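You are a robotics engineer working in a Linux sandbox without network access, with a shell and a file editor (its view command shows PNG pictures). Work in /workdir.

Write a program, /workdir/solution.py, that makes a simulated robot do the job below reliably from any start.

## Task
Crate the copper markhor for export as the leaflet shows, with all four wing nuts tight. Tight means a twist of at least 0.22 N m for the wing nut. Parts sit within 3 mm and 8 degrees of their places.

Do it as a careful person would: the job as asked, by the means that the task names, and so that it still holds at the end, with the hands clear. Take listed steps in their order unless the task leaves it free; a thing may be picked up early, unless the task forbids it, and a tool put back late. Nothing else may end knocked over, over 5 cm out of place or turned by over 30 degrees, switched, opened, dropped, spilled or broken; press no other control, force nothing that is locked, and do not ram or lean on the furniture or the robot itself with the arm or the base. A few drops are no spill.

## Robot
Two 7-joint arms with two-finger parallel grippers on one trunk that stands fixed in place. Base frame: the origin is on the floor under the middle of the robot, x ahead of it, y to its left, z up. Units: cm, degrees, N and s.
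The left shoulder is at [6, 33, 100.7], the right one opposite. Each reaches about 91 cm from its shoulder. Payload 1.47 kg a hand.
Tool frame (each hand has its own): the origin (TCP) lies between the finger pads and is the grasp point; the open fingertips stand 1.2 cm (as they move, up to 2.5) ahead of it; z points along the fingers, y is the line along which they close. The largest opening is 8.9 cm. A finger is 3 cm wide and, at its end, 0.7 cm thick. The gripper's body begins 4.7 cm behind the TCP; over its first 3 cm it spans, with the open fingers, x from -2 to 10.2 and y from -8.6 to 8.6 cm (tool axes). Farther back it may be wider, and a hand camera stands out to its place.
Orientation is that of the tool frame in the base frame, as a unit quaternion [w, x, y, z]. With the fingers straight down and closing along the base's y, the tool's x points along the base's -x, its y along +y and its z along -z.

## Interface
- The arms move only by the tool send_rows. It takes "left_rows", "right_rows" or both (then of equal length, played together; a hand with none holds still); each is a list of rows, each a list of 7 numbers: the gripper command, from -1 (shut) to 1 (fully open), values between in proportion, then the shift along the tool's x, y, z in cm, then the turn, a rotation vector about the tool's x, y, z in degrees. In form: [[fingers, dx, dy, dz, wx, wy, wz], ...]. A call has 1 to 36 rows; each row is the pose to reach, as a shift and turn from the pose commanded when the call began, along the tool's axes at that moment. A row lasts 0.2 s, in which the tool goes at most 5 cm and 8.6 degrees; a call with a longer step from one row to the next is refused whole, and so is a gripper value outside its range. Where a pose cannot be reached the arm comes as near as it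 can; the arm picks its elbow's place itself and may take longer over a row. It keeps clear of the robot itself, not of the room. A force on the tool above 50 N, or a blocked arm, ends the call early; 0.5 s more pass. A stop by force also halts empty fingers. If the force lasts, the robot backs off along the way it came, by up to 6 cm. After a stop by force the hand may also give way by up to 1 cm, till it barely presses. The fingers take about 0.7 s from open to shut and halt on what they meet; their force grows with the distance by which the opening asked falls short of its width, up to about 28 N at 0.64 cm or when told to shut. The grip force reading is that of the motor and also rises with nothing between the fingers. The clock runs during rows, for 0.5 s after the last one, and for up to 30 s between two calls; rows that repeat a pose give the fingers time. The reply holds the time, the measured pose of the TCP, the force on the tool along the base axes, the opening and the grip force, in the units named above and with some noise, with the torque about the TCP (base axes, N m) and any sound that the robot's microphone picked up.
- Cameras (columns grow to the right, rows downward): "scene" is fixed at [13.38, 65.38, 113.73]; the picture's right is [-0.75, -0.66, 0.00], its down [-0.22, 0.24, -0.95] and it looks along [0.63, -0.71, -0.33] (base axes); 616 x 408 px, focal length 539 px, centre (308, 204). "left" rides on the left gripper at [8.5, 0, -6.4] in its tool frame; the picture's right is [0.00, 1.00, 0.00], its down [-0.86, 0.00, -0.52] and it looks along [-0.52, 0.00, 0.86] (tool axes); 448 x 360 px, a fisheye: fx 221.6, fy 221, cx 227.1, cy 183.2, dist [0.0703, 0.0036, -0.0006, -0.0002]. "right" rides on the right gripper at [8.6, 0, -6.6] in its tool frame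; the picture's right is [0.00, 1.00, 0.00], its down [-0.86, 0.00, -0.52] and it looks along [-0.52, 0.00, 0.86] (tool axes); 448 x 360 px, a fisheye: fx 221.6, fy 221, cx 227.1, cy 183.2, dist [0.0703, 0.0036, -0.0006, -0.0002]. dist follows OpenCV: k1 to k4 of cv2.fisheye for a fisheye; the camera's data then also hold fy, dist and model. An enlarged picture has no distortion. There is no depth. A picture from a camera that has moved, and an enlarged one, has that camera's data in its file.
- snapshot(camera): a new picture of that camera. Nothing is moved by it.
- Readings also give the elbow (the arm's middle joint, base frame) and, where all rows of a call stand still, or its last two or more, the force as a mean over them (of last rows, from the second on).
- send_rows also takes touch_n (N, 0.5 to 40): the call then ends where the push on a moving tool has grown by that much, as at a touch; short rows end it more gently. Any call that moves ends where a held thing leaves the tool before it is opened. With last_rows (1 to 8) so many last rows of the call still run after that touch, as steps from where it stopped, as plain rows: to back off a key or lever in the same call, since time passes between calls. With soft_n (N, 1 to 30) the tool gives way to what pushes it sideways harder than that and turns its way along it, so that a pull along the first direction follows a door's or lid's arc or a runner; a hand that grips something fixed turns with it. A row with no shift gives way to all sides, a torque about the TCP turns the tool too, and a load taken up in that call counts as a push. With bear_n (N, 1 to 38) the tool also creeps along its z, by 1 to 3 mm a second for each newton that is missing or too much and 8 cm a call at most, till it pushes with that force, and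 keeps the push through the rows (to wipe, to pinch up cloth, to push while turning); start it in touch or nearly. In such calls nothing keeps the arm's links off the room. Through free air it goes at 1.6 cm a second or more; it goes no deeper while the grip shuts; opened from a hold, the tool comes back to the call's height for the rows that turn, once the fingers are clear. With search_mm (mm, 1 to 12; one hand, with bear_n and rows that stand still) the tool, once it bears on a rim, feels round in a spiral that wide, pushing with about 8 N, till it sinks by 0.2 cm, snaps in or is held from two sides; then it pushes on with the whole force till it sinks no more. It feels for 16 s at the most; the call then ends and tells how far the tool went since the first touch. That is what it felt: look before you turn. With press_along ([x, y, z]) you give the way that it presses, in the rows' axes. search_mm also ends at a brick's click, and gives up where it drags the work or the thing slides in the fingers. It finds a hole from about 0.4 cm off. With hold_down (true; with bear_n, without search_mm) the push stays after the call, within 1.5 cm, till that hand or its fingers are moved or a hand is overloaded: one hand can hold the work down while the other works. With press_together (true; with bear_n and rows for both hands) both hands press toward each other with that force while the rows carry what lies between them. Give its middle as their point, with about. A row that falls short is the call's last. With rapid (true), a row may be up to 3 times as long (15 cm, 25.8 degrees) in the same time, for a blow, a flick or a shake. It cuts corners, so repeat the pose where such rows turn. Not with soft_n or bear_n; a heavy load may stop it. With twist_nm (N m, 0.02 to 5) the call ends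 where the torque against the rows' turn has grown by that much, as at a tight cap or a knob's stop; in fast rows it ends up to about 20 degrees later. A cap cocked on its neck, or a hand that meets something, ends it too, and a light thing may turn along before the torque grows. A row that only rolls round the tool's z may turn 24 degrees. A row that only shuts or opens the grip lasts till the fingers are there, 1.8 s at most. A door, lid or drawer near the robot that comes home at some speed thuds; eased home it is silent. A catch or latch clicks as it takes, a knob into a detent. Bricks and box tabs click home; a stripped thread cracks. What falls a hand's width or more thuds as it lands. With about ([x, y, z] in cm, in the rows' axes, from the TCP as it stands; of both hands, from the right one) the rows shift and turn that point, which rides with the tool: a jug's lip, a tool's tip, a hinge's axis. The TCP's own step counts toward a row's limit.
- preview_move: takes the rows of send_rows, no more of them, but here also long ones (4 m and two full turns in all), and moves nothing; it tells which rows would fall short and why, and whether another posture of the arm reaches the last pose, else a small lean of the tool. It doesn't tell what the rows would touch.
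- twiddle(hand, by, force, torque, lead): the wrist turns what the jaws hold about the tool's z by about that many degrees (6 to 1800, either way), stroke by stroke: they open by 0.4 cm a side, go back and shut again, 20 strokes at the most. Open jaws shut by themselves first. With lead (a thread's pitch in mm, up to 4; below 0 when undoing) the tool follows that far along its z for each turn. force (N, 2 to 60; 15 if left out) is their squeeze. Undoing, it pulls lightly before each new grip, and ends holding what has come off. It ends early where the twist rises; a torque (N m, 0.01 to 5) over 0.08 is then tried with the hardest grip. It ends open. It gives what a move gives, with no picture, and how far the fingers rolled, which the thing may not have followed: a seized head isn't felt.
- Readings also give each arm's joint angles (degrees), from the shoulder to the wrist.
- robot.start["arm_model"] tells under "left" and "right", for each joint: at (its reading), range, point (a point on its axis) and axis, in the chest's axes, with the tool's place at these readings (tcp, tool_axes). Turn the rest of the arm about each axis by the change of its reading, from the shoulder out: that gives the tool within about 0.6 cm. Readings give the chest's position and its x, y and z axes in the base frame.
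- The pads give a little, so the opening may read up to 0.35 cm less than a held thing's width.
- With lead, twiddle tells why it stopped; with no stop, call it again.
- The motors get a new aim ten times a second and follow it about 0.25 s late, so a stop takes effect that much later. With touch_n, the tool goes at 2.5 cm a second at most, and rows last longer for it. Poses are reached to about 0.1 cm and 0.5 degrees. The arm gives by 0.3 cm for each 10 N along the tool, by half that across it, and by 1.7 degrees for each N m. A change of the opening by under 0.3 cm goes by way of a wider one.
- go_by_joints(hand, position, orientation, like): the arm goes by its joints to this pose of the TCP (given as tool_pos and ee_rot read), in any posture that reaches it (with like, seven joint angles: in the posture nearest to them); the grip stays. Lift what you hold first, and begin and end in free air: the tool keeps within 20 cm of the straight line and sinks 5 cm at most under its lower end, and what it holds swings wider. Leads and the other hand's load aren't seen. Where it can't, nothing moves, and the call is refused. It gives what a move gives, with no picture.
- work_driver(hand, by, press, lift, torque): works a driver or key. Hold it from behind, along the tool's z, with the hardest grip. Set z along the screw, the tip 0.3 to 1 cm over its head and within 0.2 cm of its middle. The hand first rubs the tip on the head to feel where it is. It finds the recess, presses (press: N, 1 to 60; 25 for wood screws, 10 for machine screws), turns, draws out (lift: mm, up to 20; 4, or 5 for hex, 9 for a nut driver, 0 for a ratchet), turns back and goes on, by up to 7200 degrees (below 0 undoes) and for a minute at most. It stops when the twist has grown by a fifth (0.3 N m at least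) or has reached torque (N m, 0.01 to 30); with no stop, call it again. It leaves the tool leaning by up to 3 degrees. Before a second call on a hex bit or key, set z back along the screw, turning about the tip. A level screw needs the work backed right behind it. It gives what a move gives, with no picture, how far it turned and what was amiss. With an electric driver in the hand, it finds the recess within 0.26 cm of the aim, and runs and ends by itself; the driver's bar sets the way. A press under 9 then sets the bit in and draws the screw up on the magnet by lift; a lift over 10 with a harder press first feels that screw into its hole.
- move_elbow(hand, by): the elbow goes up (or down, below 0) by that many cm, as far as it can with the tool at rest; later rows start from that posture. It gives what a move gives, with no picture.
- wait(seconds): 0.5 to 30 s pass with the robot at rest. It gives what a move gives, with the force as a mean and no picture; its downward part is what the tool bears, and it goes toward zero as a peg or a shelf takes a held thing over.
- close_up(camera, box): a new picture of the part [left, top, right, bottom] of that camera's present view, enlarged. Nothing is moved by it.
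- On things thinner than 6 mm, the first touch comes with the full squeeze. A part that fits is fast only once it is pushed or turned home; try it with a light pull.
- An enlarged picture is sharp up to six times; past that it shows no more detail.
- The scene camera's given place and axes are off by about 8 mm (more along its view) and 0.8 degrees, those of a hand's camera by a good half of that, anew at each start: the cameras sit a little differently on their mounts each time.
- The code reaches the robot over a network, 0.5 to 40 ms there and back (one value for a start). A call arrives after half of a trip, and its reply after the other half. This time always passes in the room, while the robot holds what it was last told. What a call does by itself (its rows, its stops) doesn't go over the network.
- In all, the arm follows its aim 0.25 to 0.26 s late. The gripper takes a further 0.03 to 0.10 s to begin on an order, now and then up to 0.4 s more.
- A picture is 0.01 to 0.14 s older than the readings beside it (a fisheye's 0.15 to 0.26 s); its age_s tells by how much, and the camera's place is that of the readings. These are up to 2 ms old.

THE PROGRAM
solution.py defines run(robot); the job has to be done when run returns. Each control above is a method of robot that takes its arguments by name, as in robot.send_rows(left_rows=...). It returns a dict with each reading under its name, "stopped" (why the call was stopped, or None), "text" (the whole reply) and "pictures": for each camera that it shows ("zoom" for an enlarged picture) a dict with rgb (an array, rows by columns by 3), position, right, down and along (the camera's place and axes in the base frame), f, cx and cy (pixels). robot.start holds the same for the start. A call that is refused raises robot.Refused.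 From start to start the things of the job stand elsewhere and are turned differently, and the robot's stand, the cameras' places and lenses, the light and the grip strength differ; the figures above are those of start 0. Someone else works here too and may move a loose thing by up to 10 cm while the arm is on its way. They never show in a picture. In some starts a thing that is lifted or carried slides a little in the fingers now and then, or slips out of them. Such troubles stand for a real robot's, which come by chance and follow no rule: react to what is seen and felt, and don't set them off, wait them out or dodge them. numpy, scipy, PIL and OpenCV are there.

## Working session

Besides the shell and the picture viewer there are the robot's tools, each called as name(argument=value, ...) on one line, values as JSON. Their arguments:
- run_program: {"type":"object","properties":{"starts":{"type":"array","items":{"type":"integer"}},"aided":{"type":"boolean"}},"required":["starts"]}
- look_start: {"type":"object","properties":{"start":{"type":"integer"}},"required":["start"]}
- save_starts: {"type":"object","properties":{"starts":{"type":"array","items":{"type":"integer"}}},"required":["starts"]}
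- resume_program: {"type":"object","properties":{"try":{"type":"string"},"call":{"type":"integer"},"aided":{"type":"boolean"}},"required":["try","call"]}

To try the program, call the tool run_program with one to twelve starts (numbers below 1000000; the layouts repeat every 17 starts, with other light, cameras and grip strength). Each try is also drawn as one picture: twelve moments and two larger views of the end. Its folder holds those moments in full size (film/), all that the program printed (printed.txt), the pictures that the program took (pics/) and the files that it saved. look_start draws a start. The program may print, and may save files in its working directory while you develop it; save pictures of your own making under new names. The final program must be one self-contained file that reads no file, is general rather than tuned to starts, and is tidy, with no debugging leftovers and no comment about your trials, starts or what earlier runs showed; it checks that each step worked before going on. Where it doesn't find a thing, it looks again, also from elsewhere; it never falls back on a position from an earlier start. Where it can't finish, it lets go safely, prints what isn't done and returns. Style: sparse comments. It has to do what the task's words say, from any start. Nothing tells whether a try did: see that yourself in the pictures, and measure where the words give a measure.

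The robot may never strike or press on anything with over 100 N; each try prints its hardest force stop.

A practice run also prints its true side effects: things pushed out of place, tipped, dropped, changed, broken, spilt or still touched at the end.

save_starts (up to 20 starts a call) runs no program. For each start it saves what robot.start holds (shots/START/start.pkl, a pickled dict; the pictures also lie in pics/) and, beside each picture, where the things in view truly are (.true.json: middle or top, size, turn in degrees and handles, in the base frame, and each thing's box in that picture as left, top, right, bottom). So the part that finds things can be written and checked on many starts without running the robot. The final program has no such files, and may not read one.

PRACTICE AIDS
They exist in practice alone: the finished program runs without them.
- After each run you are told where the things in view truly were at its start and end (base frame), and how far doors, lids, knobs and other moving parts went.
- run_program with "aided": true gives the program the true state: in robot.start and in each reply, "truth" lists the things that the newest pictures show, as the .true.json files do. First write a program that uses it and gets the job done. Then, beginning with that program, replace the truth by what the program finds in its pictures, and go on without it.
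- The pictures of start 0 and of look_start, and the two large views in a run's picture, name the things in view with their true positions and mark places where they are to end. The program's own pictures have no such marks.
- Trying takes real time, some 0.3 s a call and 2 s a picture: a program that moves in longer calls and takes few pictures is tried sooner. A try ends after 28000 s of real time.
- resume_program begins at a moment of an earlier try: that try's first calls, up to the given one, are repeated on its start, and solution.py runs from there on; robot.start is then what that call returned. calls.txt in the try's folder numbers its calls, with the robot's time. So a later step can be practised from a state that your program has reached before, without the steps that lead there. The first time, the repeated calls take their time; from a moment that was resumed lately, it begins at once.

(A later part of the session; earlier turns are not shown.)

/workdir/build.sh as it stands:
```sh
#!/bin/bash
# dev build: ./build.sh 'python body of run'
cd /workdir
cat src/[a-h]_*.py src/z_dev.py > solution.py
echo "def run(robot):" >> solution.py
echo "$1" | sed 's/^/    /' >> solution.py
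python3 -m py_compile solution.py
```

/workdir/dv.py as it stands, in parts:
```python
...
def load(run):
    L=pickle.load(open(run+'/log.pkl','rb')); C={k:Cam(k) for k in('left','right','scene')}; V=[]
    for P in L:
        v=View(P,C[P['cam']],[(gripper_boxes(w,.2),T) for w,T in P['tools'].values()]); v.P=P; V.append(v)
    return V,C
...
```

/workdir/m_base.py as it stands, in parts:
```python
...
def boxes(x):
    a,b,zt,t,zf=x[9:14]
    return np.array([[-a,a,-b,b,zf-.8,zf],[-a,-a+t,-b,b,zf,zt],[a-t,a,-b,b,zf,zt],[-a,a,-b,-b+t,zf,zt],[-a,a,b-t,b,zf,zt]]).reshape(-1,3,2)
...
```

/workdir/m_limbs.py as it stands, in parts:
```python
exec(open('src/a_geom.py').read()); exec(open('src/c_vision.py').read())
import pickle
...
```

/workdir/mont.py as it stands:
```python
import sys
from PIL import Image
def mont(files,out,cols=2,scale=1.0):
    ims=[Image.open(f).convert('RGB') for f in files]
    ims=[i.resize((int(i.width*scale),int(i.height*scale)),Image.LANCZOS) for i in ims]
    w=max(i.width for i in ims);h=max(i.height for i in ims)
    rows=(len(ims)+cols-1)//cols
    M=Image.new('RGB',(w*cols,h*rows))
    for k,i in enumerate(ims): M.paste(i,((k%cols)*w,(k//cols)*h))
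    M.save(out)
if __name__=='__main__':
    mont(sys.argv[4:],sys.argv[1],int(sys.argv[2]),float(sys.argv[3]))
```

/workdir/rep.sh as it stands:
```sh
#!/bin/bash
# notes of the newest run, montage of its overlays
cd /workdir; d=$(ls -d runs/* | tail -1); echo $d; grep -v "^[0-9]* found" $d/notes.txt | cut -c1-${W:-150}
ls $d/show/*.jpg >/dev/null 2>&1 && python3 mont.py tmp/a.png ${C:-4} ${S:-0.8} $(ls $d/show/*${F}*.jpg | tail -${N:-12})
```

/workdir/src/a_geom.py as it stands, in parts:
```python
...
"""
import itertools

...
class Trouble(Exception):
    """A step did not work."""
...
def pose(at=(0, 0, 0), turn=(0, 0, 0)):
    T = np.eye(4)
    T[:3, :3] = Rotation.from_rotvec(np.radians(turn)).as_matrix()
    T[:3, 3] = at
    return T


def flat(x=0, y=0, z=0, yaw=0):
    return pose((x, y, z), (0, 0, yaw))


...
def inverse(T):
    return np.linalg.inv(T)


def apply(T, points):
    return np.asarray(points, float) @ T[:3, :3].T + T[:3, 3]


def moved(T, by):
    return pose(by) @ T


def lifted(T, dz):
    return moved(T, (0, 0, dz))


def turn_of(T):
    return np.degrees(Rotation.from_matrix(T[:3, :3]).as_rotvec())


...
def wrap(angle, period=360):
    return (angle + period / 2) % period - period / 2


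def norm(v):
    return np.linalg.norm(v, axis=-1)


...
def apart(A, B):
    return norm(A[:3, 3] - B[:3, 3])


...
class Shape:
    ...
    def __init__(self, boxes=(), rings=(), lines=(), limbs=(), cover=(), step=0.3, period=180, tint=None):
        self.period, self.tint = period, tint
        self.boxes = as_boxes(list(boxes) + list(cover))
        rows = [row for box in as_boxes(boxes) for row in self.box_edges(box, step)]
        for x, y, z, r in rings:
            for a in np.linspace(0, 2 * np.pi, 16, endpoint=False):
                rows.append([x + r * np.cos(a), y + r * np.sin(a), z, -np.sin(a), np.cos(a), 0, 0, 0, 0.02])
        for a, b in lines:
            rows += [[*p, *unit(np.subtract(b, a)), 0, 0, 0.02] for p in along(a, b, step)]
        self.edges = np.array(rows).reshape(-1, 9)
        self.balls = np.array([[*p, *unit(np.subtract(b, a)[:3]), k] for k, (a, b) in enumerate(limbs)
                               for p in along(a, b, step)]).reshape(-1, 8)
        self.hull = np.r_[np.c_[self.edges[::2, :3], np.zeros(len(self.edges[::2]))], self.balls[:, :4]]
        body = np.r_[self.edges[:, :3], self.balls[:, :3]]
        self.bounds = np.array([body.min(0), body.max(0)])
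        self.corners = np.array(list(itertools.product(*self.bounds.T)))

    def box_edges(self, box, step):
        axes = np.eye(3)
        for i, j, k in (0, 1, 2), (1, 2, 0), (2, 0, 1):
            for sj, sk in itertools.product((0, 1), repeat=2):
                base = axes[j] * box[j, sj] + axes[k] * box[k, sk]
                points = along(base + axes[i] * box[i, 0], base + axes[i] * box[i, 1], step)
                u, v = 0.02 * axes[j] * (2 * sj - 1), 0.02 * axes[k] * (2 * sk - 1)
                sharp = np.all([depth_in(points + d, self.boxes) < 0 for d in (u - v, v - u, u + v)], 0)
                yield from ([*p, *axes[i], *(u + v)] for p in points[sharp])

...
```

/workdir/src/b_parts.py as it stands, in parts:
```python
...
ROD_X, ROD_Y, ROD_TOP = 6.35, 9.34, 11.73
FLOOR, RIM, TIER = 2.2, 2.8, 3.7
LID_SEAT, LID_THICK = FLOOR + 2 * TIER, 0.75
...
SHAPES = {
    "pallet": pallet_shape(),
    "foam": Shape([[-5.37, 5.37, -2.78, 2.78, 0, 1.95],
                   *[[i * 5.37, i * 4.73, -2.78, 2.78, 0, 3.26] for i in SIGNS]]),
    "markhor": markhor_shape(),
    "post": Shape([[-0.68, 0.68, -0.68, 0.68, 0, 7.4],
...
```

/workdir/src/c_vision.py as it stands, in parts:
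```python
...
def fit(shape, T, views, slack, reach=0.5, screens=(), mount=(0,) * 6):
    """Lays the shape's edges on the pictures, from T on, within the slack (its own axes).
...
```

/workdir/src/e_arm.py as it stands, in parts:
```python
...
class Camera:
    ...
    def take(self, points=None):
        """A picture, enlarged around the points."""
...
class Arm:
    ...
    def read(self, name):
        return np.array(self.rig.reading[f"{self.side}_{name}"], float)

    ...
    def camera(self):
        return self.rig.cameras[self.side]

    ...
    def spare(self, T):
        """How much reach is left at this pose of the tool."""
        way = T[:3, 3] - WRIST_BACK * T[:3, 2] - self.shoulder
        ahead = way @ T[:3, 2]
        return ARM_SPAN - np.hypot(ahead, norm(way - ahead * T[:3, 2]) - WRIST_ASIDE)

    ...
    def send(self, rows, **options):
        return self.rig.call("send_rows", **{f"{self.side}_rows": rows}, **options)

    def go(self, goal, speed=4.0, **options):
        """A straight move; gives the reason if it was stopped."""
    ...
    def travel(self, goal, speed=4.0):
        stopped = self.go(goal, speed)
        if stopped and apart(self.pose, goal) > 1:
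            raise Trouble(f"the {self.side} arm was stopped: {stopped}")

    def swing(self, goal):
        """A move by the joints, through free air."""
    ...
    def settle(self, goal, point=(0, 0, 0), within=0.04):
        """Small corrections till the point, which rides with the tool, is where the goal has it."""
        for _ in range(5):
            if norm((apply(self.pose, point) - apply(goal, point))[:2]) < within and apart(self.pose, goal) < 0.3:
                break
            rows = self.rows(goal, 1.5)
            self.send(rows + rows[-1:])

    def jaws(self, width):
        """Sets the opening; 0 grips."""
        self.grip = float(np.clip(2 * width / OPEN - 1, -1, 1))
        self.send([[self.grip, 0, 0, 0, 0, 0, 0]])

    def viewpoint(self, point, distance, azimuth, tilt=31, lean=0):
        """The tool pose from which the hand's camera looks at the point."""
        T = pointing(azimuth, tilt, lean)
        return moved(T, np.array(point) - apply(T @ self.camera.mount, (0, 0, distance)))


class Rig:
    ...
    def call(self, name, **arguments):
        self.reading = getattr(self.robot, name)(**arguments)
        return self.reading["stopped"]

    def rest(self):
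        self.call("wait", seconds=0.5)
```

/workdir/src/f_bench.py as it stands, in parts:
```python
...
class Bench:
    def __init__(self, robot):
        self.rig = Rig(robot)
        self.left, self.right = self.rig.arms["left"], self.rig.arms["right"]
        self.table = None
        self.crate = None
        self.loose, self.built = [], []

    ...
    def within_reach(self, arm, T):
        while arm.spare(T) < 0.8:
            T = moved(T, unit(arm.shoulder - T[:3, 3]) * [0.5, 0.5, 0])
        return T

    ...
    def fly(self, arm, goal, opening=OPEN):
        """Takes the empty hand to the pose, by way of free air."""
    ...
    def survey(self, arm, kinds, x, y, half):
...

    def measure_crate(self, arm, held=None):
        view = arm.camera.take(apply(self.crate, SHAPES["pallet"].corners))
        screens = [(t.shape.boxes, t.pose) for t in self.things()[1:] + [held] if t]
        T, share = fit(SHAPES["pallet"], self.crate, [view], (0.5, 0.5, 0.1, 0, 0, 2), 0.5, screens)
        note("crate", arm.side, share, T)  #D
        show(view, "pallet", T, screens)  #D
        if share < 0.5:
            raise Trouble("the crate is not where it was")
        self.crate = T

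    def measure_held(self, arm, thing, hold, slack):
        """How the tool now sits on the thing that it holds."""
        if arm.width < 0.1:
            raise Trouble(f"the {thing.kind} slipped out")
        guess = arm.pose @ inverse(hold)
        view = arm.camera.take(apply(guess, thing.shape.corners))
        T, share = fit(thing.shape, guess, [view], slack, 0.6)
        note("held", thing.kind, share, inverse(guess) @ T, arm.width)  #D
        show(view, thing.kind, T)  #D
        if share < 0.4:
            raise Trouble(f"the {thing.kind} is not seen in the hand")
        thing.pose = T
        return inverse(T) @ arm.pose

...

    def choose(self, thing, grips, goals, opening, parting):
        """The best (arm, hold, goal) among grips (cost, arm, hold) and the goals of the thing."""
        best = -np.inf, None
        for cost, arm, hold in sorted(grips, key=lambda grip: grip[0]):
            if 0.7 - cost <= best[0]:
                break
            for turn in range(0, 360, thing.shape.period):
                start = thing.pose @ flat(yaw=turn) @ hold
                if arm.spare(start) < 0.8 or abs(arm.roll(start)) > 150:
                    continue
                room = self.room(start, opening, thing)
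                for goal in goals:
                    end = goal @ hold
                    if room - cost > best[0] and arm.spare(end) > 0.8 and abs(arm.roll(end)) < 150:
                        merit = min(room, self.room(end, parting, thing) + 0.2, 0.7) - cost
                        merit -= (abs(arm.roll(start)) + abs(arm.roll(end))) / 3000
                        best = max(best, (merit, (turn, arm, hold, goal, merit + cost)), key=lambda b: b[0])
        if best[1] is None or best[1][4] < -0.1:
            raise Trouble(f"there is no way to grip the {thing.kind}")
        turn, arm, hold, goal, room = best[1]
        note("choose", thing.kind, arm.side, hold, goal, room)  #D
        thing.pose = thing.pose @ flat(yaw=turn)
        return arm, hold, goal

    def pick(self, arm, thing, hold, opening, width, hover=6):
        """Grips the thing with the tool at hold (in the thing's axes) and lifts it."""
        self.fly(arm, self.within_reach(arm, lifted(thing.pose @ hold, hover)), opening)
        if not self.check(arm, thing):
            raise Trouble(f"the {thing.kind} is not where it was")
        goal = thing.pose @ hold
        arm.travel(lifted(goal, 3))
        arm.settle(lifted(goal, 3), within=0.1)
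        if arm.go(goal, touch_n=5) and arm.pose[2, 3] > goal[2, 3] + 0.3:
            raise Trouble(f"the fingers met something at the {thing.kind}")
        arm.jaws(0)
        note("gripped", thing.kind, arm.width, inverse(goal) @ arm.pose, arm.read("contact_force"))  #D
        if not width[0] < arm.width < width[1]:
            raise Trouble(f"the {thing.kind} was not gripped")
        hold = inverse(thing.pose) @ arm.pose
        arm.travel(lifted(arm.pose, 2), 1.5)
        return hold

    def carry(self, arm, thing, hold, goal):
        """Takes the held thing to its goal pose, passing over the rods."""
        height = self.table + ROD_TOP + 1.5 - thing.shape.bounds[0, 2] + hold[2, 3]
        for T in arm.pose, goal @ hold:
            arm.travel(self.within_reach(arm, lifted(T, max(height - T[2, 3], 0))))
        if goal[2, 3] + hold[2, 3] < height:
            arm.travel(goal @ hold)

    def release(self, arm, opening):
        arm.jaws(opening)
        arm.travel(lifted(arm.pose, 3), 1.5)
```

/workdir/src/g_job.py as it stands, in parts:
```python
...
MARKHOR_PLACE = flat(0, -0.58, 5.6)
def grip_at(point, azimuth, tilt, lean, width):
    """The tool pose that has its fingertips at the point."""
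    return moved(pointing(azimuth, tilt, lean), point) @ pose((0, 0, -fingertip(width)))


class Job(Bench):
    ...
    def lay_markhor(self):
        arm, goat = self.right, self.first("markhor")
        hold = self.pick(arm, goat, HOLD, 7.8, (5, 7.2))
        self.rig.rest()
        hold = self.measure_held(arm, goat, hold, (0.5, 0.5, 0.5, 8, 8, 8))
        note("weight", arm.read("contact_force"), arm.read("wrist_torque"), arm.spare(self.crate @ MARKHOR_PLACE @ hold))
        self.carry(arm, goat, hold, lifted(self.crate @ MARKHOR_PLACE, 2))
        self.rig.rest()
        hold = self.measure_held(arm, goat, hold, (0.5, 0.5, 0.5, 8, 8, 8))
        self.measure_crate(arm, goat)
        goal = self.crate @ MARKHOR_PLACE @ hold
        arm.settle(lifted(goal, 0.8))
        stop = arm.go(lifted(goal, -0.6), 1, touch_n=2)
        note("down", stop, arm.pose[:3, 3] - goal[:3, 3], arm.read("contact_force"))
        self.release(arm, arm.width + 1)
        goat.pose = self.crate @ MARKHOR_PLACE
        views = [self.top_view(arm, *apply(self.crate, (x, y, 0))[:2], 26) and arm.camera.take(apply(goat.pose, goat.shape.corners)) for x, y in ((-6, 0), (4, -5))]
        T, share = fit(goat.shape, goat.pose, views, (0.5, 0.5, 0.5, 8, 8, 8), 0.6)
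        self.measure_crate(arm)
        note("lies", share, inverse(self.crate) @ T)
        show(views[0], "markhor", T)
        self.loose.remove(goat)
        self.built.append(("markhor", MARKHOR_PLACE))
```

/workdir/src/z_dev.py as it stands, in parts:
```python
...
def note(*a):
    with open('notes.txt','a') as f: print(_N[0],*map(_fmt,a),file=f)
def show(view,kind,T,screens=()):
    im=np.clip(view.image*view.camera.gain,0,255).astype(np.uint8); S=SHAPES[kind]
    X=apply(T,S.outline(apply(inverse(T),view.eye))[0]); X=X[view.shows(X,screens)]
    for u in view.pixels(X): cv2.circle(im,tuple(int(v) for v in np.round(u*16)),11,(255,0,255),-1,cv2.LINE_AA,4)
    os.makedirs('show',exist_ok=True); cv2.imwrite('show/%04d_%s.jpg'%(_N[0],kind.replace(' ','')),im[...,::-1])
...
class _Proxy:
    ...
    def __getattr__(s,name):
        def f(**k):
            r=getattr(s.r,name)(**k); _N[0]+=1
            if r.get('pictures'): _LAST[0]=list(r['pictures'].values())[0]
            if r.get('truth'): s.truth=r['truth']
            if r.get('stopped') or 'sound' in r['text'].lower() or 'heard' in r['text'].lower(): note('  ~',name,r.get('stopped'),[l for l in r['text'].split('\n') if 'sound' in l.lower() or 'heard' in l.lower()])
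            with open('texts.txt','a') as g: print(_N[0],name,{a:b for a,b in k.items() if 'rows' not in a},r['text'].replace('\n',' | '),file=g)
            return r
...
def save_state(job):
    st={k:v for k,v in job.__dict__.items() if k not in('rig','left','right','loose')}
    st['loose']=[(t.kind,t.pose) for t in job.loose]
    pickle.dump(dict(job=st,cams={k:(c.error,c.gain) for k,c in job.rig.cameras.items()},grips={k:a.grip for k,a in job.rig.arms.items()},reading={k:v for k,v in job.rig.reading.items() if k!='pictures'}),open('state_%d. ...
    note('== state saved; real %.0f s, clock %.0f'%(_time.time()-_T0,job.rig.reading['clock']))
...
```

View /workdir/tmp/a.png

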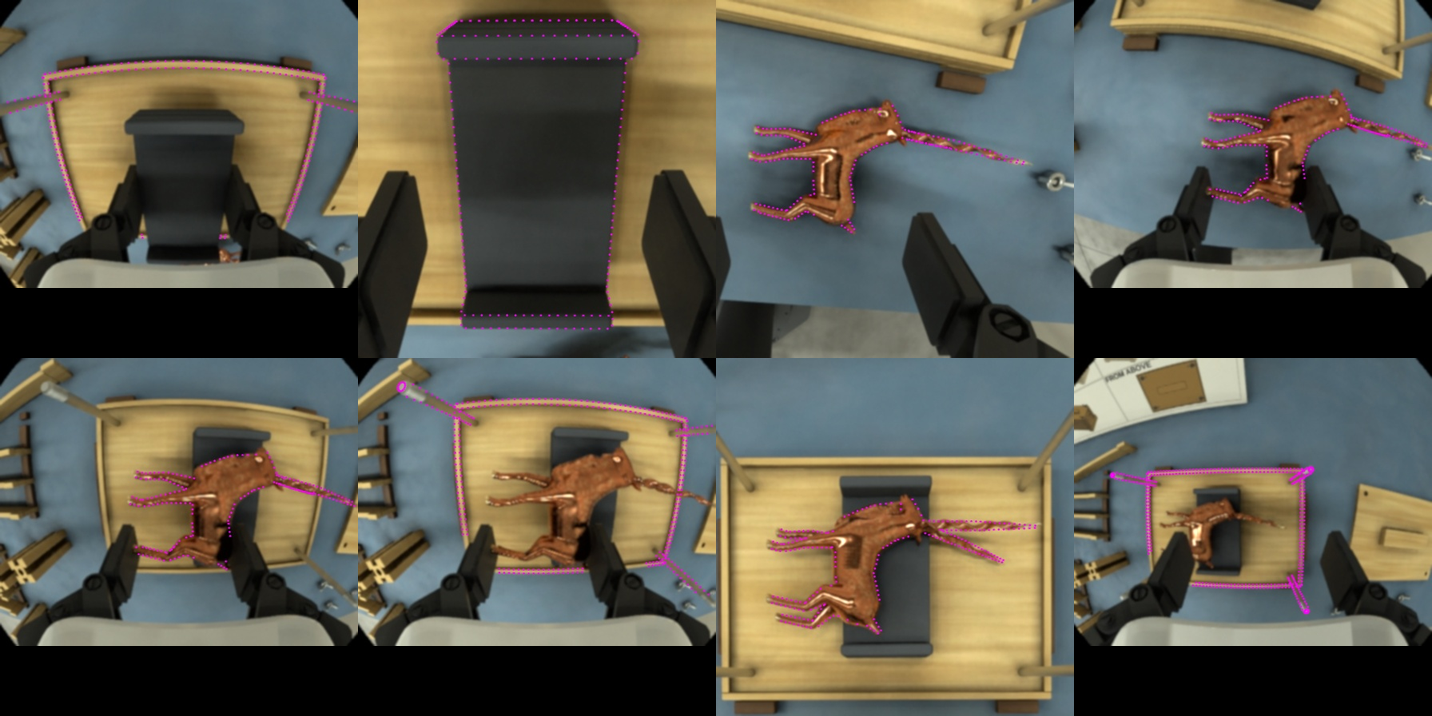

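```bash
cd /workdir; cat > t_reach.py <<'E'
from dv import *
exec(open('src/f_bench.py').read()); exec(open('src/g_job.py').read())
class R: pass
for s in range(17):
    st=pickle.load(open(f'shots/{s}/start.pkl','rb')); rig=R(); rig.reading=st
    A={k:Arm(rig,k) for k in('left','right')}
    things={}
    for f in glob.glob(f'shots/{s}/pics/*.true.json'):
        for t in json.load(open(f))['things']: things[tuple(t['centre'])]=t
    out='%d sh %s'%(s,A['left'].shoulder.round(1))
    for t in things.values():
        if t['name'] in('crate lid','long slat'):
            lid=t['name']=='crate lid'; arm=A['right' if lid else 'left']; T=flat(*t['centre'][:2],74,t['yaw'])
            res=[]
            for tm in (0,30):
              best=99
              for x in ((0,) if lid else (-4.5,4.5)):
                for az in(0,180):
                    for tilt in range(-tm,tm+1,5):
                        for lean in range(-50,51,2):
                            if abs(lean)<best and arm.spare(T@grip_at((x,0,1.3 if lid else 2.6),az,tilt,lean,2.7 if lid else .6))>.8: best=abs(lean)
              res.append(best)
            out+=' | %s %.0f,%.0f,%.0f: %d/%d'%('LID' if lid else 's',*t['centre'][:2],wrap(t['yaw'],180),*res)
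    print(out)
E
python3 t_reach.py
```

```text
0 sh [  6.   33.  100.7] | s 74,25,-90: 0/0 | s 77,25,-90: 0/0 | s 80,25,-90: 8/8 | s 86,19,-73: 20/8 | LID 73,-36,81: 0/0
1 sh [  6.   33.  100.7] | s 72,28,-82: 0/0 | s 77,25,-90: 0/0 | s 80,25,-90: 8/8 | s 84,25,-90: 16/14 | LID 75,-33,66: 0/0
2 sh [  6.   33.  100.7] | s 74,25,-90: 0/0 | s 77,25,-90: 0/0 | s 80,25,-90: 8/8 | s 84,25,-90: 16/14 | LID 77,-31,-71: 0/0
3 sh [  6.   33.  100.7] | s 70,20,-90: 0/0 | s 87,16,-90: 24/22 | s 77,29,85: 0/0 | s 91,18,75: 38/38 | LID 87,-31,-88: 22/22
4 sh [  6.   33.  100.7] | s 71,28,-77: 0/0 | s 91,13,66: 40/36 | s 78,27,-85: 0/0 | s 84,24,-90: 16/16 | LID 74,-34,85: 0/0
5 sh [  6.   33.  100.7] | s 72,22,69: 0/0 | s 77,25,-90: 0/0 | s 80,25,-90: 8/8 | s 84,25,-90: 16/14 | LID 76,-32,-84: 0/0
6 sh [  6.   33.  100.7] | s 72,22,89: 0/0 | s 88,25,-83: 24/20 | s 76,27,84: 0/0 | s 92,24,80: 40/40 | LID 73,-37,84: 0/0
7 sh [  6.   33.  100.7] | s 71,22,75: 0/0 | s 77,25,-90: 0/0 | s 80,20,-83: 6/2 | s 84,25,-90: 16/14 | LID 78,-35,-83: 2/0
8 sh [  6.   33.  100.7] | s 72,24,77: 0/0 | s 77,25,-90: 0/0 | s 80,25,-90: 8/8 | s 86,29,-88: 20/20 | LID 73,-36,87: 0/0
9 sh [  6.   33.  100.7] | s 74,25,-90: 0/0 | s 70,30,-86: 0/0 | s 80,25,-90: 8/8 | s 84,20,-84: 14/10 | LID 78,-33,64: 2/0
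10 sh [  6.   33.  100.7] | s 72,28,-69: 0/0 | s 77,25,-90: 0/0 | s 80,25,-90: 8/8 | s 86,28,87: 20/20 | LID 77,-35,67: 0/0
11 sh [  6.   33.  100.7] | s 74,25,-90: 0/0 | s 77,29,-89: 0/0 | s 87,26,-86: 22/22 | s 84,25,-90: 16/14 | LID 74,-40,-88: 0/0
12 sh [  6.   33.  100.7] | s 70,24,85: 0/0 | s 77,25,-90: 0/0 | s 80,25,-90: 8/8 | s 84,29,89: 14/14 | LID 78,-30,-70: 2/0
13 sh [  6.   33.  100.7] | s 74,27,-86: 0/0 | s 88,27,-81: 24/20 | s 77,30,89: 0/0 | s 84,25,-90: 16/14 | LID 77,-38,74: 0/0
14 sh [  6.   33.  100.7] | s 72,21,77: 0/0 | s 77,25,-90: 0/0 | s 86,24,-90: 20/20 | s 84,25,-90: 16/14 | LID 72,-34,88: 0/0
15 sh [  6.   33.  100.7] | s 70,25,-89: 0/0 | s 73,28,87: 0/0 | s 80,22,-87: 6/4 | s 84,27,-88: 14/14 | LID 74,-32,-84: 0/0
16 sh [  6.   33.  100.7] | s 74,25,-90: 0/0 | s 77,25,-90: 0/0 | s 90,22,74: 32/30 | s 84,25,-90: 16/14 | LID 77,-37,-66: 0/0
```

```bash
cd /workdir; python3 - <<'E'
p='src/g_job.py'; s=open(p).read()
s=s.rstrip()+'''

    def move_both(self, shift, count, **options):
        t = np.arange(1, count + 1) / count
        rows = {f"{arm.side}_rows": [[arm.grip, *map(float, np.array(shift) @ arm.pose[:3, :3] * s), 0, 0, 0]
                                     for s in t * t * (3 - 2 * t)] for arm in (self.left, self.right)}
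        return self.rig.call("send_rows", **rows, **options)

    def draw_near(self):
        """Lifts the pallet out of its cleats by two rods and sets it down within easy reach."""
        holds = {self.left: grip_at((-ROD_X, ROD_Y, 6.5), -10, 0, 0, 0.6),
                 self.right: grip_at((ROD_X, -ROD_Y, 7), 14, 22, 0, 0.6)}
        goals = {}
        for arm, hold in holds.items():
            self.fly(arm, self.within_reach(arm, arm.viewpoint(apply(self.crate, (0, 0, 3)), 28, 0)), 3)
            self.rig.rest()
            self.measure_crate(arm)
            goals[arm] = self.crate @ hold
        for arm in self.right, self.left:
            arm.swing(self.within_reach(arm, lifted(goals[arm], 7)))
            arm.travel(goals[arm])
            arm.settle(goals[arm], within=0.08)
        self.left.grip = self.right.grip = -1
        self.move_both((0, 0, 0), 1)
        note("rods", self.left.width, self.right.width, self.left.read("contact_force"), self.right.read("contact_force"))
        self.move_both((0, 0, 1.3), 5)
        note("up", self.left.width, self.right.width, self.left.read("contact_force"), self.right.read("contact_force"))
        self.move_both((-18.2, 0, 0), 18)
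        note("near", self.left.width, self.right.width, self.left.read("contact_force"), self.right.read("contact_force"))
        self.move_both((0, 0, -1.3), 8)
        note("down", self.left.width, self.right.width, self.left.read("contact_force"), self.right.read("contact_force"))
        self.left.grip = self.right.grip = -0.3
        self.move_both((0, 0, 0), 1)
        self.move_both((0, 0, 7), 5)
        self.crate = moved(self.crate, (-18.2, 0, 0))
        arm = self.left
        self.fly(arm, arm.viewpoint(apply(self.crate, (0, 0, 3)), 28, 0))
        self.rig.rest()
        self.measure_crate(arm)
        T, share = fit(SHAPES["markhor"], self.crate @ MARKHOR_PLACE, [arm.camera.take(apply(self.crate @ MARKHOR_PLACE, SHAPES["markhor"].corners))], (0.5, 0.5, 0.1, 3, 3, 8), 0.6)
        note("lies", share, inverse(self.crate) @ T)

    def set_post(self, corner):
        place = flat(*corner, FLOOR)
        grips = [(tilt / 200, self.left, grip_at((0, 0, 5.2), 0, tilt, 0, 2.56)) for tilt in (0, 8, 15, 22, 30)]
        goals = [self.crate @ place @ flat(yaw=turn) for turn in (0, 90, 180, 270)]
        post = min((t for t in self.loose if t.kind == "post"), key=lambda t: apart(t.pose, self.crate))
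        arm, hold, goal = self.choose(post, grips, goals, 3.6, 3.4, rise=10)
        place = inverse(self.crate) @ goal
        hold = self.pick(arm, post, hold, 3.6, (2.2, 2.8))
        self.carry(arm, post, hold, lifted(goal, ROD_TOP - FLOOR + 0.6))
        self.rig.rest()
        hold = self.measure_held(arm, post, hold, (0.3, 0.05, 0.1, 0.3, 2, 0.5))
        self.measure_crate(arm, post)
        goal = self.crate @ place @ hold
        top = lifted(goal, ROD_TOP - FLOOR)
        arm.settle(lifted(top, 0.3), inverse(hold)[:3, 3])
        note("aim", apply(arm.pose @ inverse(hold), (0, 0, 0)) - apply(top @ inverse(hold), (0, 0, 0)), turn_of(arm.pose @ inverse(top)))
        stop = arm.go(lifted(top, -1.5), 1, touch_n=3)
        note("enter", arm.pose[:3, 3] - top[:3, 3], arm.read("contact_force"))
        if stop:
            raise Trouble("caught")
        stop = arm.go(lifted(goal, -0.4), 2, touch_n=6)
        note("down", arm.pose[:3, 3] - goal[:3, 3], arm.read("contact_force"))
        self.release(arm, 3.6)
        self.loose.remove(post)
        self.built.append(("post", place))


'''
s=s.replace("HOLD, 7.8","grip_at((-1.95, 4.37, -0.55), 0, 16, 0, 6.5), 7.8")
open(p,'w').write(s)
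p='src/f_bench.py'; s=open(p).read()
s=s.replace("goals, opening, parting):","goals, opening, parting, rise=2):").replace("and arm.spare(end) > 0.8 and","and arm.spare(lifted(end, rise)) > 0.8 and")
open(p,'w').write(s)
p='src/z_dev.py'; s=open(p).read()
s=s.replace("""if r.get('stopped') or 'sound'""","""if (r.get('stopped') and 'by as much as was asked' not in r['stopped']) or 'sound'""")
open(p,'w').write(s)
E
./build.sh 'job=make_job(robot,("015_start0",128)); job.draw_near(); save_state(job)
for c in CORNERS[::-1]: job.set_post(c); save_state(job)'
```

```text
(no output)
```

resume_program(try="015_start0", call=128)

```text
start 0: the program crashed; ended at 236 s after 44 calls; force stops 0; side effects: none; picture: runs/016_start0/film.png
truly, at the start (base frame, cm): foam bed middle [59.7, 5.6, 75.6], turned -99.0 degrees; copper markhor miniature middle [60.2, -9.6, 76.0], turned 9.0 degrees; grooved post middle [55.4, 22.3, 77.7], turned -68.0 degrees; grooved post middle [67.2, 19.1, 77.7], turned -64.0 degrees; grooved post middle [69.4, 13.8, 77.7], turned -74.0 degrees; grooved post middle [57.6, 12.8, 77.7], turned -64.0 degrees; long slat middle [73.5, 25.0, 75.8], turned -90.0 degrees; long slat middle [77.0, 25.0, 75.8], turned -90.0 degrees; long slat middle [80.5, 25.0, 75.8], turned -90.0 degrees; long slat middle [86.1, 18.8, 75.8], turned -73.0 degrees; short slat middle [56.0, 31.5, 75.8], turned -90.0 degrees; short slat middle [59.5, 31.5, 75.8], turned -90.0 degrees; short slat middle [63.0, 31.5, 75.8], turned -90.0 degrees; short slat middle [66.5, 31.5, 75.8], turned -90.0 degrees; crate lid middle [72.8, -35.5, 75.2], turned -99.0 degrees; wing nut middle [61.1, -23.6, 74.9], turned -92.0 degrees
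truly, at the end (base frame, cm): foam bed middle [57.3, -5.0, 77.8], turned 90.0 degrees; copper markhor miniature middle [57.2, -5.5, 79.6], turned 0.0 degrees; grooved post middle [55.4, 22.3, 77.7], turned -68.0 degrees; grooved post middle [67.2, 19.1, 77.7], turned -64.0 degrees; grooved post middle [69.4, 13.8, 77.7], turned -74.0 degrees; grooved post middle [59.0, 11.1, 77.7], turned -51.0 degrees; long slat middle [73.5, 25.0, 75.8], turned -90.0 degrees; long slat middle [77.0, 25.0, 75.8], turned -90.0 degrees; long slat middle [80.5, 25.0, 75.8], turned -90.0 degrees; long slat middle [86.1, 18.8, 75.8], turned -73.0 degrees; short slat middle [56.0, 31.5, 75.8], turned -90.0 degrees; short slat middle [59.5, 31.5, 75.8], turned -90.0 degrees; short slat middle [63.0, 31.5, 75.8], turned -90.0 degrees; short slat middle [66.5, 31.5, 75.8], turned -90.0 degrees; crate lid middle [72.8, -35.5, 75.2], turned -99.0 degrees; wing nut middle [61.1, -23.6, 74.9], turned -92.0 degrees
Traceback (most recent call last):
  File "solution.py", line 1082, in run
    for c in CORNERS[::-1]: job.set_post(c); save_state(job)
                            ~~~~~~~~~~~~^^^
  File "solution.py", line 1015, in set_post
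    self.carry(arm, post, hold, lifted(goal, ROD_TOP - FLOOR + 0.6))
    ~~~~~~~~~~^^^^^^^^^^^^^^^^^^^^^^^^^^^^^^^^^^^^^^^^^^^^^^^^^^^^^^
  File "solution.py", line 889, in carry
    arm.travel(self.within_reach(arm, lifted(T, max(height - T[2, 3], 0))))
    ~~~~~~~~~~^^^^^^^^^^^^^^^^^^^^^^^^^^^^^^^^^^^^^^^^^^^^^^^^^^^^^^^^^^^^^
  File "solution.py", line 594, in travel
    raise Trouble(f"the {self.side} arm was stopped: {stopped}")
<run_path>.Trouble: the left arm was stopped: stopped in row 10 (left hand): the held thing left the tool; the commanded pose is now the measured one
```

```bash
cd /workdir; N=12 ./rep.sh
```

```text
runs/016_start0
134 crate left 0.91 <75.58 -4.90 73.93|0.0 0.0 0.2>
139 crate right 0.88 <75.49 -4.94 73.83|0.0 0.0 0.3>
147 rods 0.59 0.54 [-0.30 0.10 0.50] [-0.90 -1.80 0.30]
148 up 0.59 0.54 [0.20 1.10 -2.80] [-0.30 -0.10 -3.00]
149 near 0.59 0.54 [-0.80 1.70 -2.70] [0.00 -1.20 -2.70]
150 down 0.59 0.54 [0.70 0.50 -1.60] [-0.40 0.00 -0.60]
159 crate left 0.94 <57.28 -4.86 73.94|0.0 0.0 0.6>
160 lies 0.73 <0.04 -0.71 5.66|2.3 -1.0 -0.2>
160 == state saved; real 140 s, clock 221
160 choose post left <0.00 0.00 7.68|180.0 0.0 0.0> <63.54 4.54 76.14|0.0 0.0 0.6> 0.68
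165 check post 1.00 <-0.06 -0.03 -0.00|0.0 0.0 0.8>
169 gripped post 2.61 <0.02 0.11 0.20|0.2 0.4 -0.0> [-1.20 0.60 0.00]
172   ~ send_rows stopped in row 10 (left hand): the held thing left the tool; the commanded pose is now the measured one ['heard: thud']
```

View /workdir/tmp/a.png

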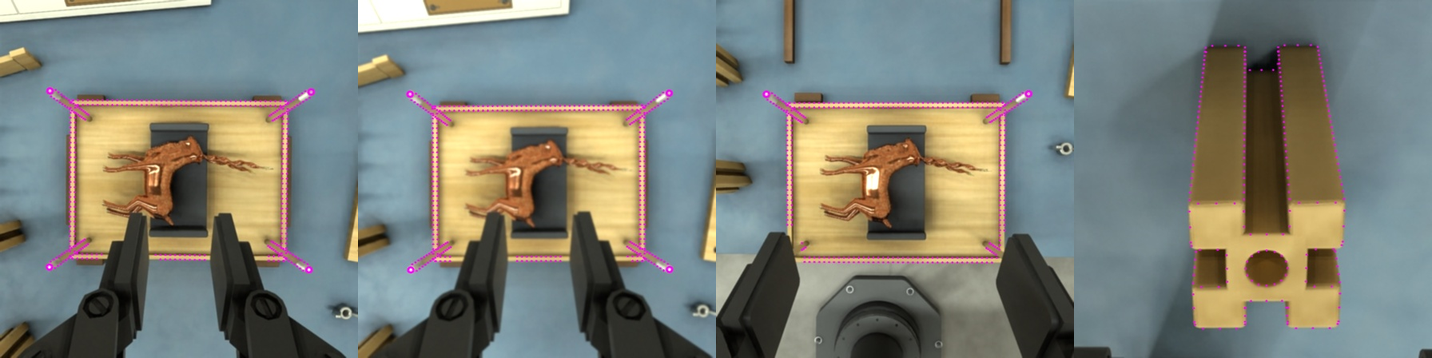

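```bash
cd /workdir; tail -4 runs/016_start0/texts.txt | cut -c1-1200; tail -5 runs/016_start0/calls.txt | cut -c1-300; cat runs/016_start0/printed.txt | head
```

```text
169 send_rows {} clock: 231.7 | left_tool_pos: [57.6, 12.94, 81.43] | left_ee_rot: [0.0, 0.847, -0.531, 0.004] | left_contact_force: [-1.2, 0.6, 0.0] | left_mean force: [0.0, 0.18, -0.2] | left_wrist_torque: [-0.03, 0.03, -0.01] | left_gripper_width: 2.61 | left_gripper_force: 28.5 | left_joint angles: [20.4, 26.5, 0.9, 108.1, -0.4, 45.0, -42.8] | left_elbow: [22.35, 26.74, 124.24] | right_tool_pos: [44.1, -41.92, 102.7] | right_ee_rot: [0.0, 0.996, 0.0, 0.086] | right_contact_force: [-0.8, -0.4, 0.6] | right_mean force: [-0.18, 0.0, 0.36] | right_wrist_torque: [-0.01, 0.03, 0.0] | right_gripper_width: 3.08 | right_gripper_force: 0.1 | right_joint angles: [-13.3, -24.5, -1.0, 133.4, 2.3, 61.6, -15.2] | right_elbow: [-1.26, -31.52, 129.73] | left joints allow a turn about the tool's z of: [170.0, -250.0] | chest position: [-0.01, 0.01, 100.7] | chest axes: [[1.0, 0.0, 0.0], [0.0, 1.0, 0.0], [0.0, 0.0, 1.0]]
170 send_rows {} clock: 232.6 | left_tool_pos: [57.56, 13.02, 83.55] | left_ee_rot: [0.0, 0.847, -0.531, 0.002] | left_contact_force: [-0.1, 0.4, -0.8] | left_wrist_torque: [-0.06, -0.03, 0.01] | left_gripper_width: 2.61 | left_gripper_force: 28.0 | left_joint angles: [20.3, 24.4, 1.0, 107.3, -0.5, 48.0, -42.7] | left_elbow: [21.87, 26.83, 125.1] | right_tool_pos: [44.09, -41.92, 102.71] | right_ee_rot: [0.0, 0.996, 0.0, 0.086] | right_contact_force: [-0.1, 0.8, -0.2] | right_wrist_torque: [-0.03, 0.0, -0.01] | right_gripper_width: 3.08 | right_gripper_force: 0.1 | right_joint angles: [-13.3, -24.5, -1.0, 133.4, 2.3, 61.6, -15.2] | right_elbow: [-1.26, -31.52, 129.73] | left joints allow a turn about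 the tool's z of: [170.0, -250.0] | chest position: [-0.01, 0.01, 100.7] | chest axes: [[1.0, -0.0001, 0.0001], [0.0001, 1.0, -0.0001], [-0.0001, 0.0001, 1.0]]
171 send_rows {} clock: 234.1 | left_tool_pos: [57.49, 12.85, 94.54] | left_ee_rot: [-0.001, 0.847, -0.531, 0.0] | left_contact_force: [-0.3, 0.3, -1.0] | left_wrist_torque: [0.02, -0.01, -0.01] | left_gripper_width: 2.61 | left_gripper_force: 27.8 | left_joint angles: [20.0, 16.7, 1.6, 99.3, -0.6, 63.9, -42.4] | left_elbow: [18.47, 28.27, 127.38] | right_tool_pos: [44.1, -41.92, 102.7] | right_ee_rot: [0.0, 0.996, 0.0, 0.086] | right_contact_force: [-0.1, 0.6, 0.1] | right_wrist_torque: [0.01, 0.03, -0.02] | right_gripper_width: 3.08 | right_gripper_force: 0.0 | right_joint angles: [-13.3, -24.5, -1.0, 133.4, 2.3, 61.6, -15.2] | right_elbow: [-1.26, -31.52, 129.73] | left joints allow a turn about the tool's z of: [140.0, -220.0] | chest position: [-0.01, 0.01, 100.7] | chest axes: [[1.0, 0.0, 0.0], [0.0, 1.0, 0.0], [0.0, 0.0, 1.0]]
172 send_rows {} clock: 236.4 | left_tool_pos: [61.43, 7.38, 94.39] | left_ee_rot: [0.001, 0.981, -0.193, 0.003] | left_contact_force: [-0.1, -0.5, 0.0] | left_wrist_torque: [0.07, -0.02, 0.01] | left_gripper_width: 0.0 | left_gripper_force: 20.8 | left_joint angles: [26.7, 28.3, -2.5, 82.5, 1.3, 68.8, 1.8] | left_elbow: [22.79, 24.55, 124.03] | right_tool_pos: [44.1, -41.94, 102.67] | right_ee_rot: [0.0, 0.996, 0.0, 0.085] | right_contact_force: [-0.3, 0.2, 0.3] | right_wrist_torque: [-0.03, -0.03, 0.0] | right_gripper_width: 3.08 | right_gripper_force: 0.0 | right_joint angles: [-13.3, -24.5, -1.0, 133.4, 2.3, 61.6, -15.2] | right_elbow: [-1.26, -31.52, 129.73] | left joints allow a turn about the tool's z of: [190.0, -190.0] | chest position: [-0.0, -0.01, 100.7] | chest axes: [[1.0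, -0.0001, -0.0001], [0.0001, 1.0, 0.0002], [0.0001, -0.0002, 1.0]] | heard: thud | stopped in row 10 (left hand): the held thing left the tool; the commanded pose is now the measured one
168 230.8 s send_rows
169 231.7 s send_rows
170 232.6 s send_rows
171 234.1 s send_rows
172 236.4 s send_rows
Traceback (most recent call last):
  File "solution.py", line 1082, in run
    for c in CORNERS[::-1]: job.set_post(c); save_state(job)
                            ~~~~~~~~~~~~^^^
  File "solution.py", line 1015, in set_post
    self.carry(arm, post, hold, lifted(goal, ROD_TOP - FLOOR + 0.6))
```

View /workdir/runs/016_start0/film.png

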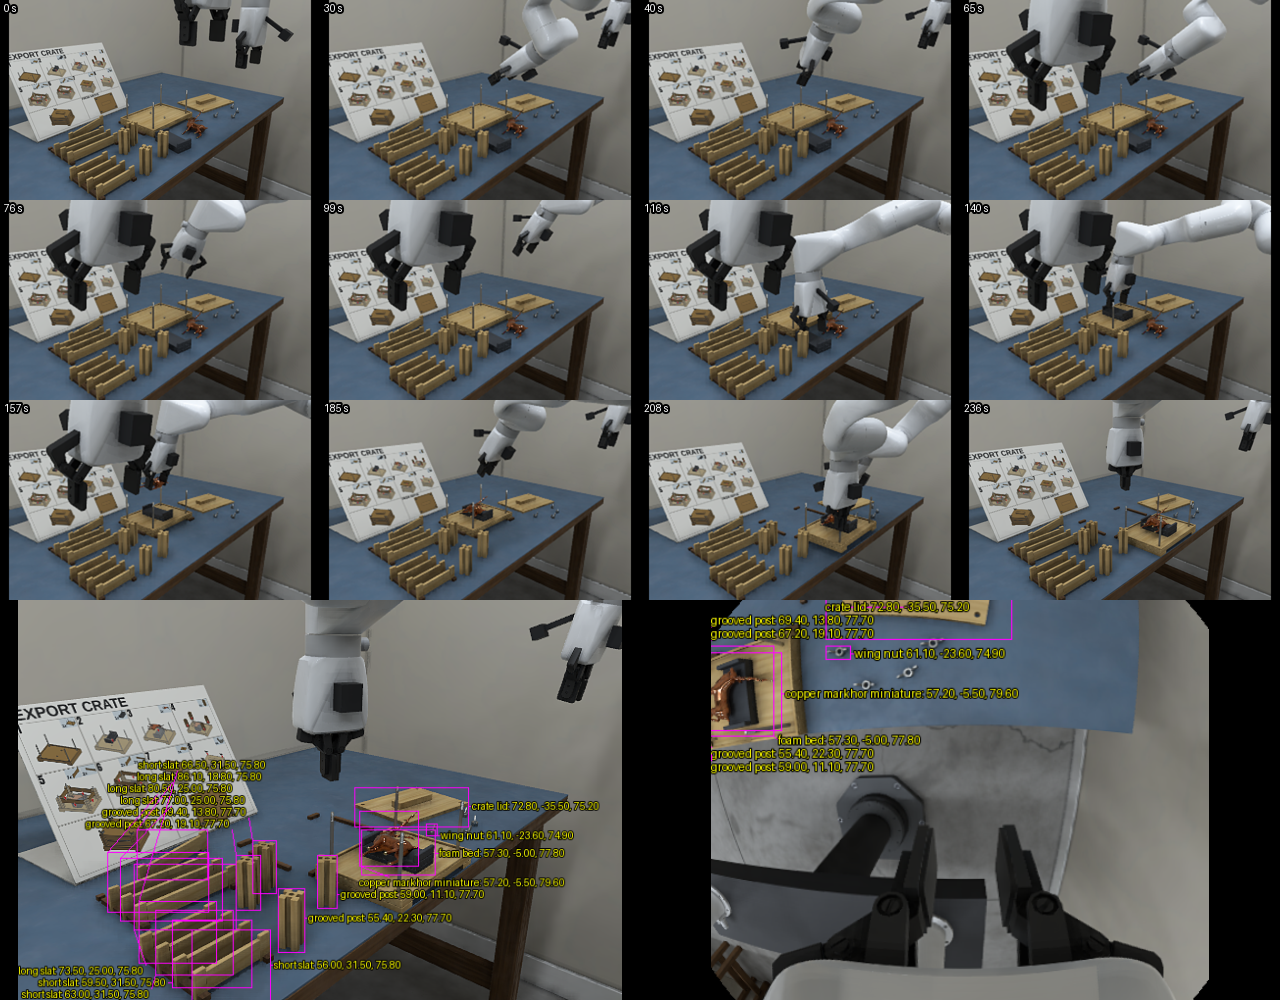

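```bash
cd /workdir; python3 - <<'E'
p='src/a_geom.py'; s=open(p).read()
s=s.replace('''        self.hull = np.r_''','''        self.finish()

    def finish(self):
        self.hull = np.r_''')
s=s.replace('''    def box_edges(self''','''    def joined(self, other, T, seen=True):
        """With another shape added, at a pose that is square to the axes; unless seen it only hides."""
        whole = copy.copy(self)
        corners = apply(T, other.boxes.transpose(0, 2, 1)).transpose(0, 2, 1)
        whole.boxes = np.r_[self.boxes, np.sort(corners, axis=2)]
        if seen:
            edges = other.edges.reshape(-1, 3, 3) @ T[:3, :3].T
            edges[:, 0] += T[:3, 3]
            whole.edges = np.r_[self.edges, edges.reshape(-1, 9)]
        whole.finish()
        return whole

    def box_edges(self''')
s=s.replace("import itertools","import copy\nimport itertools")
open(p,'w').write(s)

p='src/f_bench.py'; s=open(p).read()
a=s.index("    def measure_crate"); b=s.index("    def measure_held")
s=s[:a]+'''    def crate_shape(self):
        shape = SHAPES["pallet"]
        for kind, place in self.built:
            if kind != "markhor" and kind != "wing nut":
                shape = shape.joined(SHAPES[kind], place, seen=kind in ("post", "lid"))
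        return shape

    def measure_crate(self, arm, view=None):
        shape = self.crate_shape()
        view = view or arm.camera.take(apply(self.crate, shape.corners))
        screens = [(self.held.shape.boxes, self.held.pose)] if self.held else []
        T, share = fit(shape, self.crate, [view], (0.5, 0.5, 0.1, 0, 0, 2), 0.5, screens)
        note("crate", arm.side, share, T)  #D
        show(view, shape, T, screens)  #D
        if share < 0.5:
            raise Trouble("the crate is not where it was")
        self.crate = T

'''+s[b:]
s=s.replace("        self.loose, self.built = [], []","        self.loose, self.built, self.held = [], [], None")
s=s.replace('''        hold = inverse(thing.pose) @ arm.pose
        arm.travel''','''        hold, self.held = inverse(thing.pose) @ arm.pose, thing
        arm.travel''')
s=s.replace('''    def release(self, arm, opening):
        arm.jaws(opening)
        arm.travel(lifted(arm.pose, 3), 1.5)
''','''    def release(self, arm, opening):
        self.held = None
        arm.jaws(opening)
        arm.travel(lifted(arm.pose, 3), 1.5)

    def seat(self, arm, thing, hold, place, entry, slack, force=5):
        """Lowers the held thing to its place; from the entry height on it has to fit closely."""
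        for _ in range(4):
            self.carry(arm, thing, hold, lifted(self.crate @ place, entry + 0.6))
            self.rig.rest()
            hold = self.measure_held(arm, thing, hold, slack)
            self.measure_crate(arm)
            goal = self.crate @ place @ hold
            top = lifted(goal, entry)
            arm.settle(lifted(top, 0.3), inverse(hold)[:3, 3])
            note("aim", (arm.pose @ inverse(hold) - top @ inverse(hold))[:3, 3], turn_of(arm.pose @ inverse(top)))  #D
            if entry > 1.5 and arm.go(lifted(top, -1.2), 1, touch_n=2.5):
                note("caught", arm.pose[:3, 3] - top[:3, 3], arm.read("contact_force"))  #D
                down = [float(v) for v in -arm.pose[2, :3]]
                arm.send([[arm.grip] + [0] * 6] * 3, bear_n=4, search_mm=3, press_along=down)
                note("searched", arm.pose[:3, 3] - top[:3, 3], arm.read("contact_force"), self.rig.reading["text"].split("\\n")[-1])  #D
            if entry <= 1.5 or arm.pose[2, 3] < top[2, 3] - 0.5:
                arm.go(lifted(arm.pose, goal[2, 3] - arm.pose[2, 3] - 0.5), 2, touch_n=force)
                note("down", arm.pose[:3, 3] - goal[:3, 3], arm.read("contact_force"))  #D
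                if arm.pose[2, 3] < goal[2, 3] + 0.2:
                    return
            arm.travel(lifted(arm.pose, top[2, 3] + 0.6 - arm.pose[2, 3]), 2)
        raise Trouble(f"the {thing.kind} does not go into its place")

    def confirm(self, arm, thing, place):
        """Looks whether the thing sits in its place, and counts it as built."""
        goal = self.crate @ place
        self.rig.rest()
        view = arm.camera.take(apply(goal, thing.shape.corners))
        T, share = fit(thing.shape, goal, [view], (0.1, 0.1, 0.5, 1, 1, 3), 0.5, self.screens(goal, thing))
        note("confirm", thing.kind, share, inverse(goal) @ T)  #D
        show(view, thing.kind, T, self.screens(goal, thing))  #D
        self.loose.remove(thing)
        self.built.append((thing.kind, place))

    def find_again(self, thing):
        self.held = None
        self.loose.remove(thing)
        x, y = thing.pose[:2, 3]
        self.survey(self.left if y > 0 else self.right, (thing.kind,), x, y, (20, 20))
''')
s=s.replace('''        for T in arm.pose, goal @ hold:
            arm.travel(self.within_reach(arm, lifted(T, max(height - T[2, 3], 0))))
        if goal[2, 3] + hold[2, 3] < height:
            arm.travel(goal @ hold)''','''        if norm((arm.pose - goal @ hold)[:2, 3]) > 1:
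            for T in arm.pose, goal @ hold:
                arm.travel(self.within_reach(arm, lifted(T, max(height - T[2, 3], 0))))
        if apart(arm.pose, goal @ hold) > 0.3:
            arm.travel(goal @ hold)''')
open(p,'w').write(s)

p='src/g_job.py'; s=open(p).read()
a=s.index("    def set_post")
s=s[:a]+'''    def nearest(self, kind):
        self.wanted = min((t for t in self.loose if t.kind == kind), key=lambda t: apart(t.pose, self.crate))
        return self.wanted

    def set_post(self, corner):
        grips = [(tilt / 200, self.left, grip_at((0, 0, 5.2), 0, tilt, 0, 2.56)) for tilt in (0, 8, 15, 22, 30)]
        goals = [self.crate @ flat(*corner, FLOOR, turn) for turn in (0, 90, 180, 270)]
        post = self.nearest("post")
        arm, hold, goal = self.choose(post, grips, goals, 3.6, 3.4, rise=10)
        place = inverse(self.crate) @ goal
        hold = self.pick(arm, post, hold, 3.6, (2.2, 2.8))
        self.seat(arm, post, hold, place, ROD_TOP - FLOOR, (0.3, 0.05, 0.1, 0.3, 2, 0.5))
        self.release(arm, 3.6)
        self.confirm(arm, post, place)

    def set_slat(self, kind, place):
        slat = self.nearest(kind)
        half = slat.shape.bounds[1, 0]
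        grips = [((half - x) / 30, self.left, grip_at((x, 0, 1.7), 0, 0, 0, 0.58)) for x in np.arange(half - 3.2, 0, -0.5)]
        goals = [self.crate @ place @ flat(yaw=turn) for turn in (0, 180)]
        arm, hold, goal = self.choose(slat, grips, goals, 2.0, 1.4, rise=8)
        place = inverse(self.crate) @ goal
        hold = self.pick(arm, slat, hold, 2.0, (0.3, 0.8))
        self.seat(arm, slat, hold, place, LID_SEAT - place[2, 3], (0.3, 0.05, 0.1, 0.3, 1, 0.5))
        self.release(arm, 1.4)
        self.confirm(arm, slat, place)

    def attempt(self, step, *arguments):
        for _ in range(3):
            try:
                return step(*arguments)
            except Trouble as trouble:
                note("TROUBLE", trouble)  #D
                if self.held and self.left.width > 0.2:
                    raise
                self.find_again(self.wanted)


'''
open(p,'w').write(s)
p='src/z_dev.py'; s=open(p).read()
s=s.replace("S=SHAPES[kind]\n","S=SHAPES[kind] if isinstance(kind,str) else kind; kind=kind if isinstance(kind,str) else 'crate'\n")
s=s.replace("not in('rig','left','right','loose')","not in('rig','left','right','loose','wanted','held')")
open(p,'w').write(s)
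E
./build.sh 'job=make_job(robot,("016_start0",160))
for c in CORNERS[::-1]: job.attempt(job.set_post,c); save_state(job)
for j in (1,-1): job.attempt(job.set_slat,"short slat",flat(0,j*ROD_Y,FLOOR)); save_state(job)
for j in (1,-1): job.attempt(job.set_slat,"long slat",flat(j*ROD_X,0,FLOOR,90)); save_state(job)'
```

```text
(no output)
```

resume_program(try="016_start0", call=160)

```text
start 0: the program ran to its end; ended at 637 s after 288 calls; force stops 0; side effects: none; picture: runs/017_start0/film.png
truly, at the start (base frame, cm): foam bed middle [59.7, 5.6, 75.6], turned -99.0 degrees; copper markhor miniature middle [60.2, -9.6, 76.0], turned 9.0 degrees; grooved post middle [55.4, 22.3, 77.7], turned -68.0 degrees; grooved post middle [67.2, 19.1, 77.7], turned -64.0 degrees; grooved post middle [69.4, 13.8, 77.7], turned -74.0 degrees; grooved post middle [57.6, 12.8, 77.7], turned -64.0 degrees; long slat middle [73.5, 25.0, 75.8], turned -90.0 degrees; long slat middle [77.0, 25.0, 75.8], turned -90.0 degrees; long slat middle [80.5, 25.0, 75.8], turned -90.0 degrees; long slat middle [86.1, 18.8, 75.8], turned -73.0 degrees; short slat middle [56.0, 31.5, 75.8], turned -90.0 degrees; short slat middle [59.5, 31.5, 75.8], turned -90.0 degrees; short slat middle [63.0, 31.5, 75.8], turned -90.0 degrees; short slat middle [66.5, 31.5, 75.8], turned -90.0 degrees; crate lid middle [72.8, -35.5, 75.2], turned -99.0 degrees; wing nut middle [61.1, -23.6, 74.9], turned -92.0 degrees
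truly, at the end (base frame, cm): foam bed middle [56.8, -5.3, 77.8], turned 91.0 degrees; copper markhor miniature middle [56.8, -5.8, 79.6], turned 0.0 degrees; grooved post middle [50.5, -14.8, 79.9], turned -179.0 degrees; grooved post middle [50.3, 4.0, 79.9], turned -90.0 degrees; grooved post middle [63.4, -14.5, 79.9], turned -89.0 degrees; grooved post middle [63.1, 4.3, 79.9], turned 1.0 degrees; long slat middle [63.2, -5.1, 78.0], turned 91.0 degrees; long slat middle [50.4, -5.4, 78.0], turned 91.0 degrees; long slat middle [80.5, 25.0, 75.8], turned -90.0 degrees; long slat middle [86.1, 18.8, 75.8], turned -73.0 degrees; short slat middle [56.8, 4.1, 78.0], turned 1.0 degrees; short slat middle [58.3, 29.8, 74.9], turned -89.0 degrees; short slat middle [57.1, -14.6, 78.0], turned -179.0 degrees; short slat middle [66.5, 31.5, 75.8], turned -90.0 degrees; crate lid middle [72.8, -35.5, 75.2], turned -99.0 degrees; wing nut middle [61.1, -23.6, 74.9], turned -92.0 degrees
```

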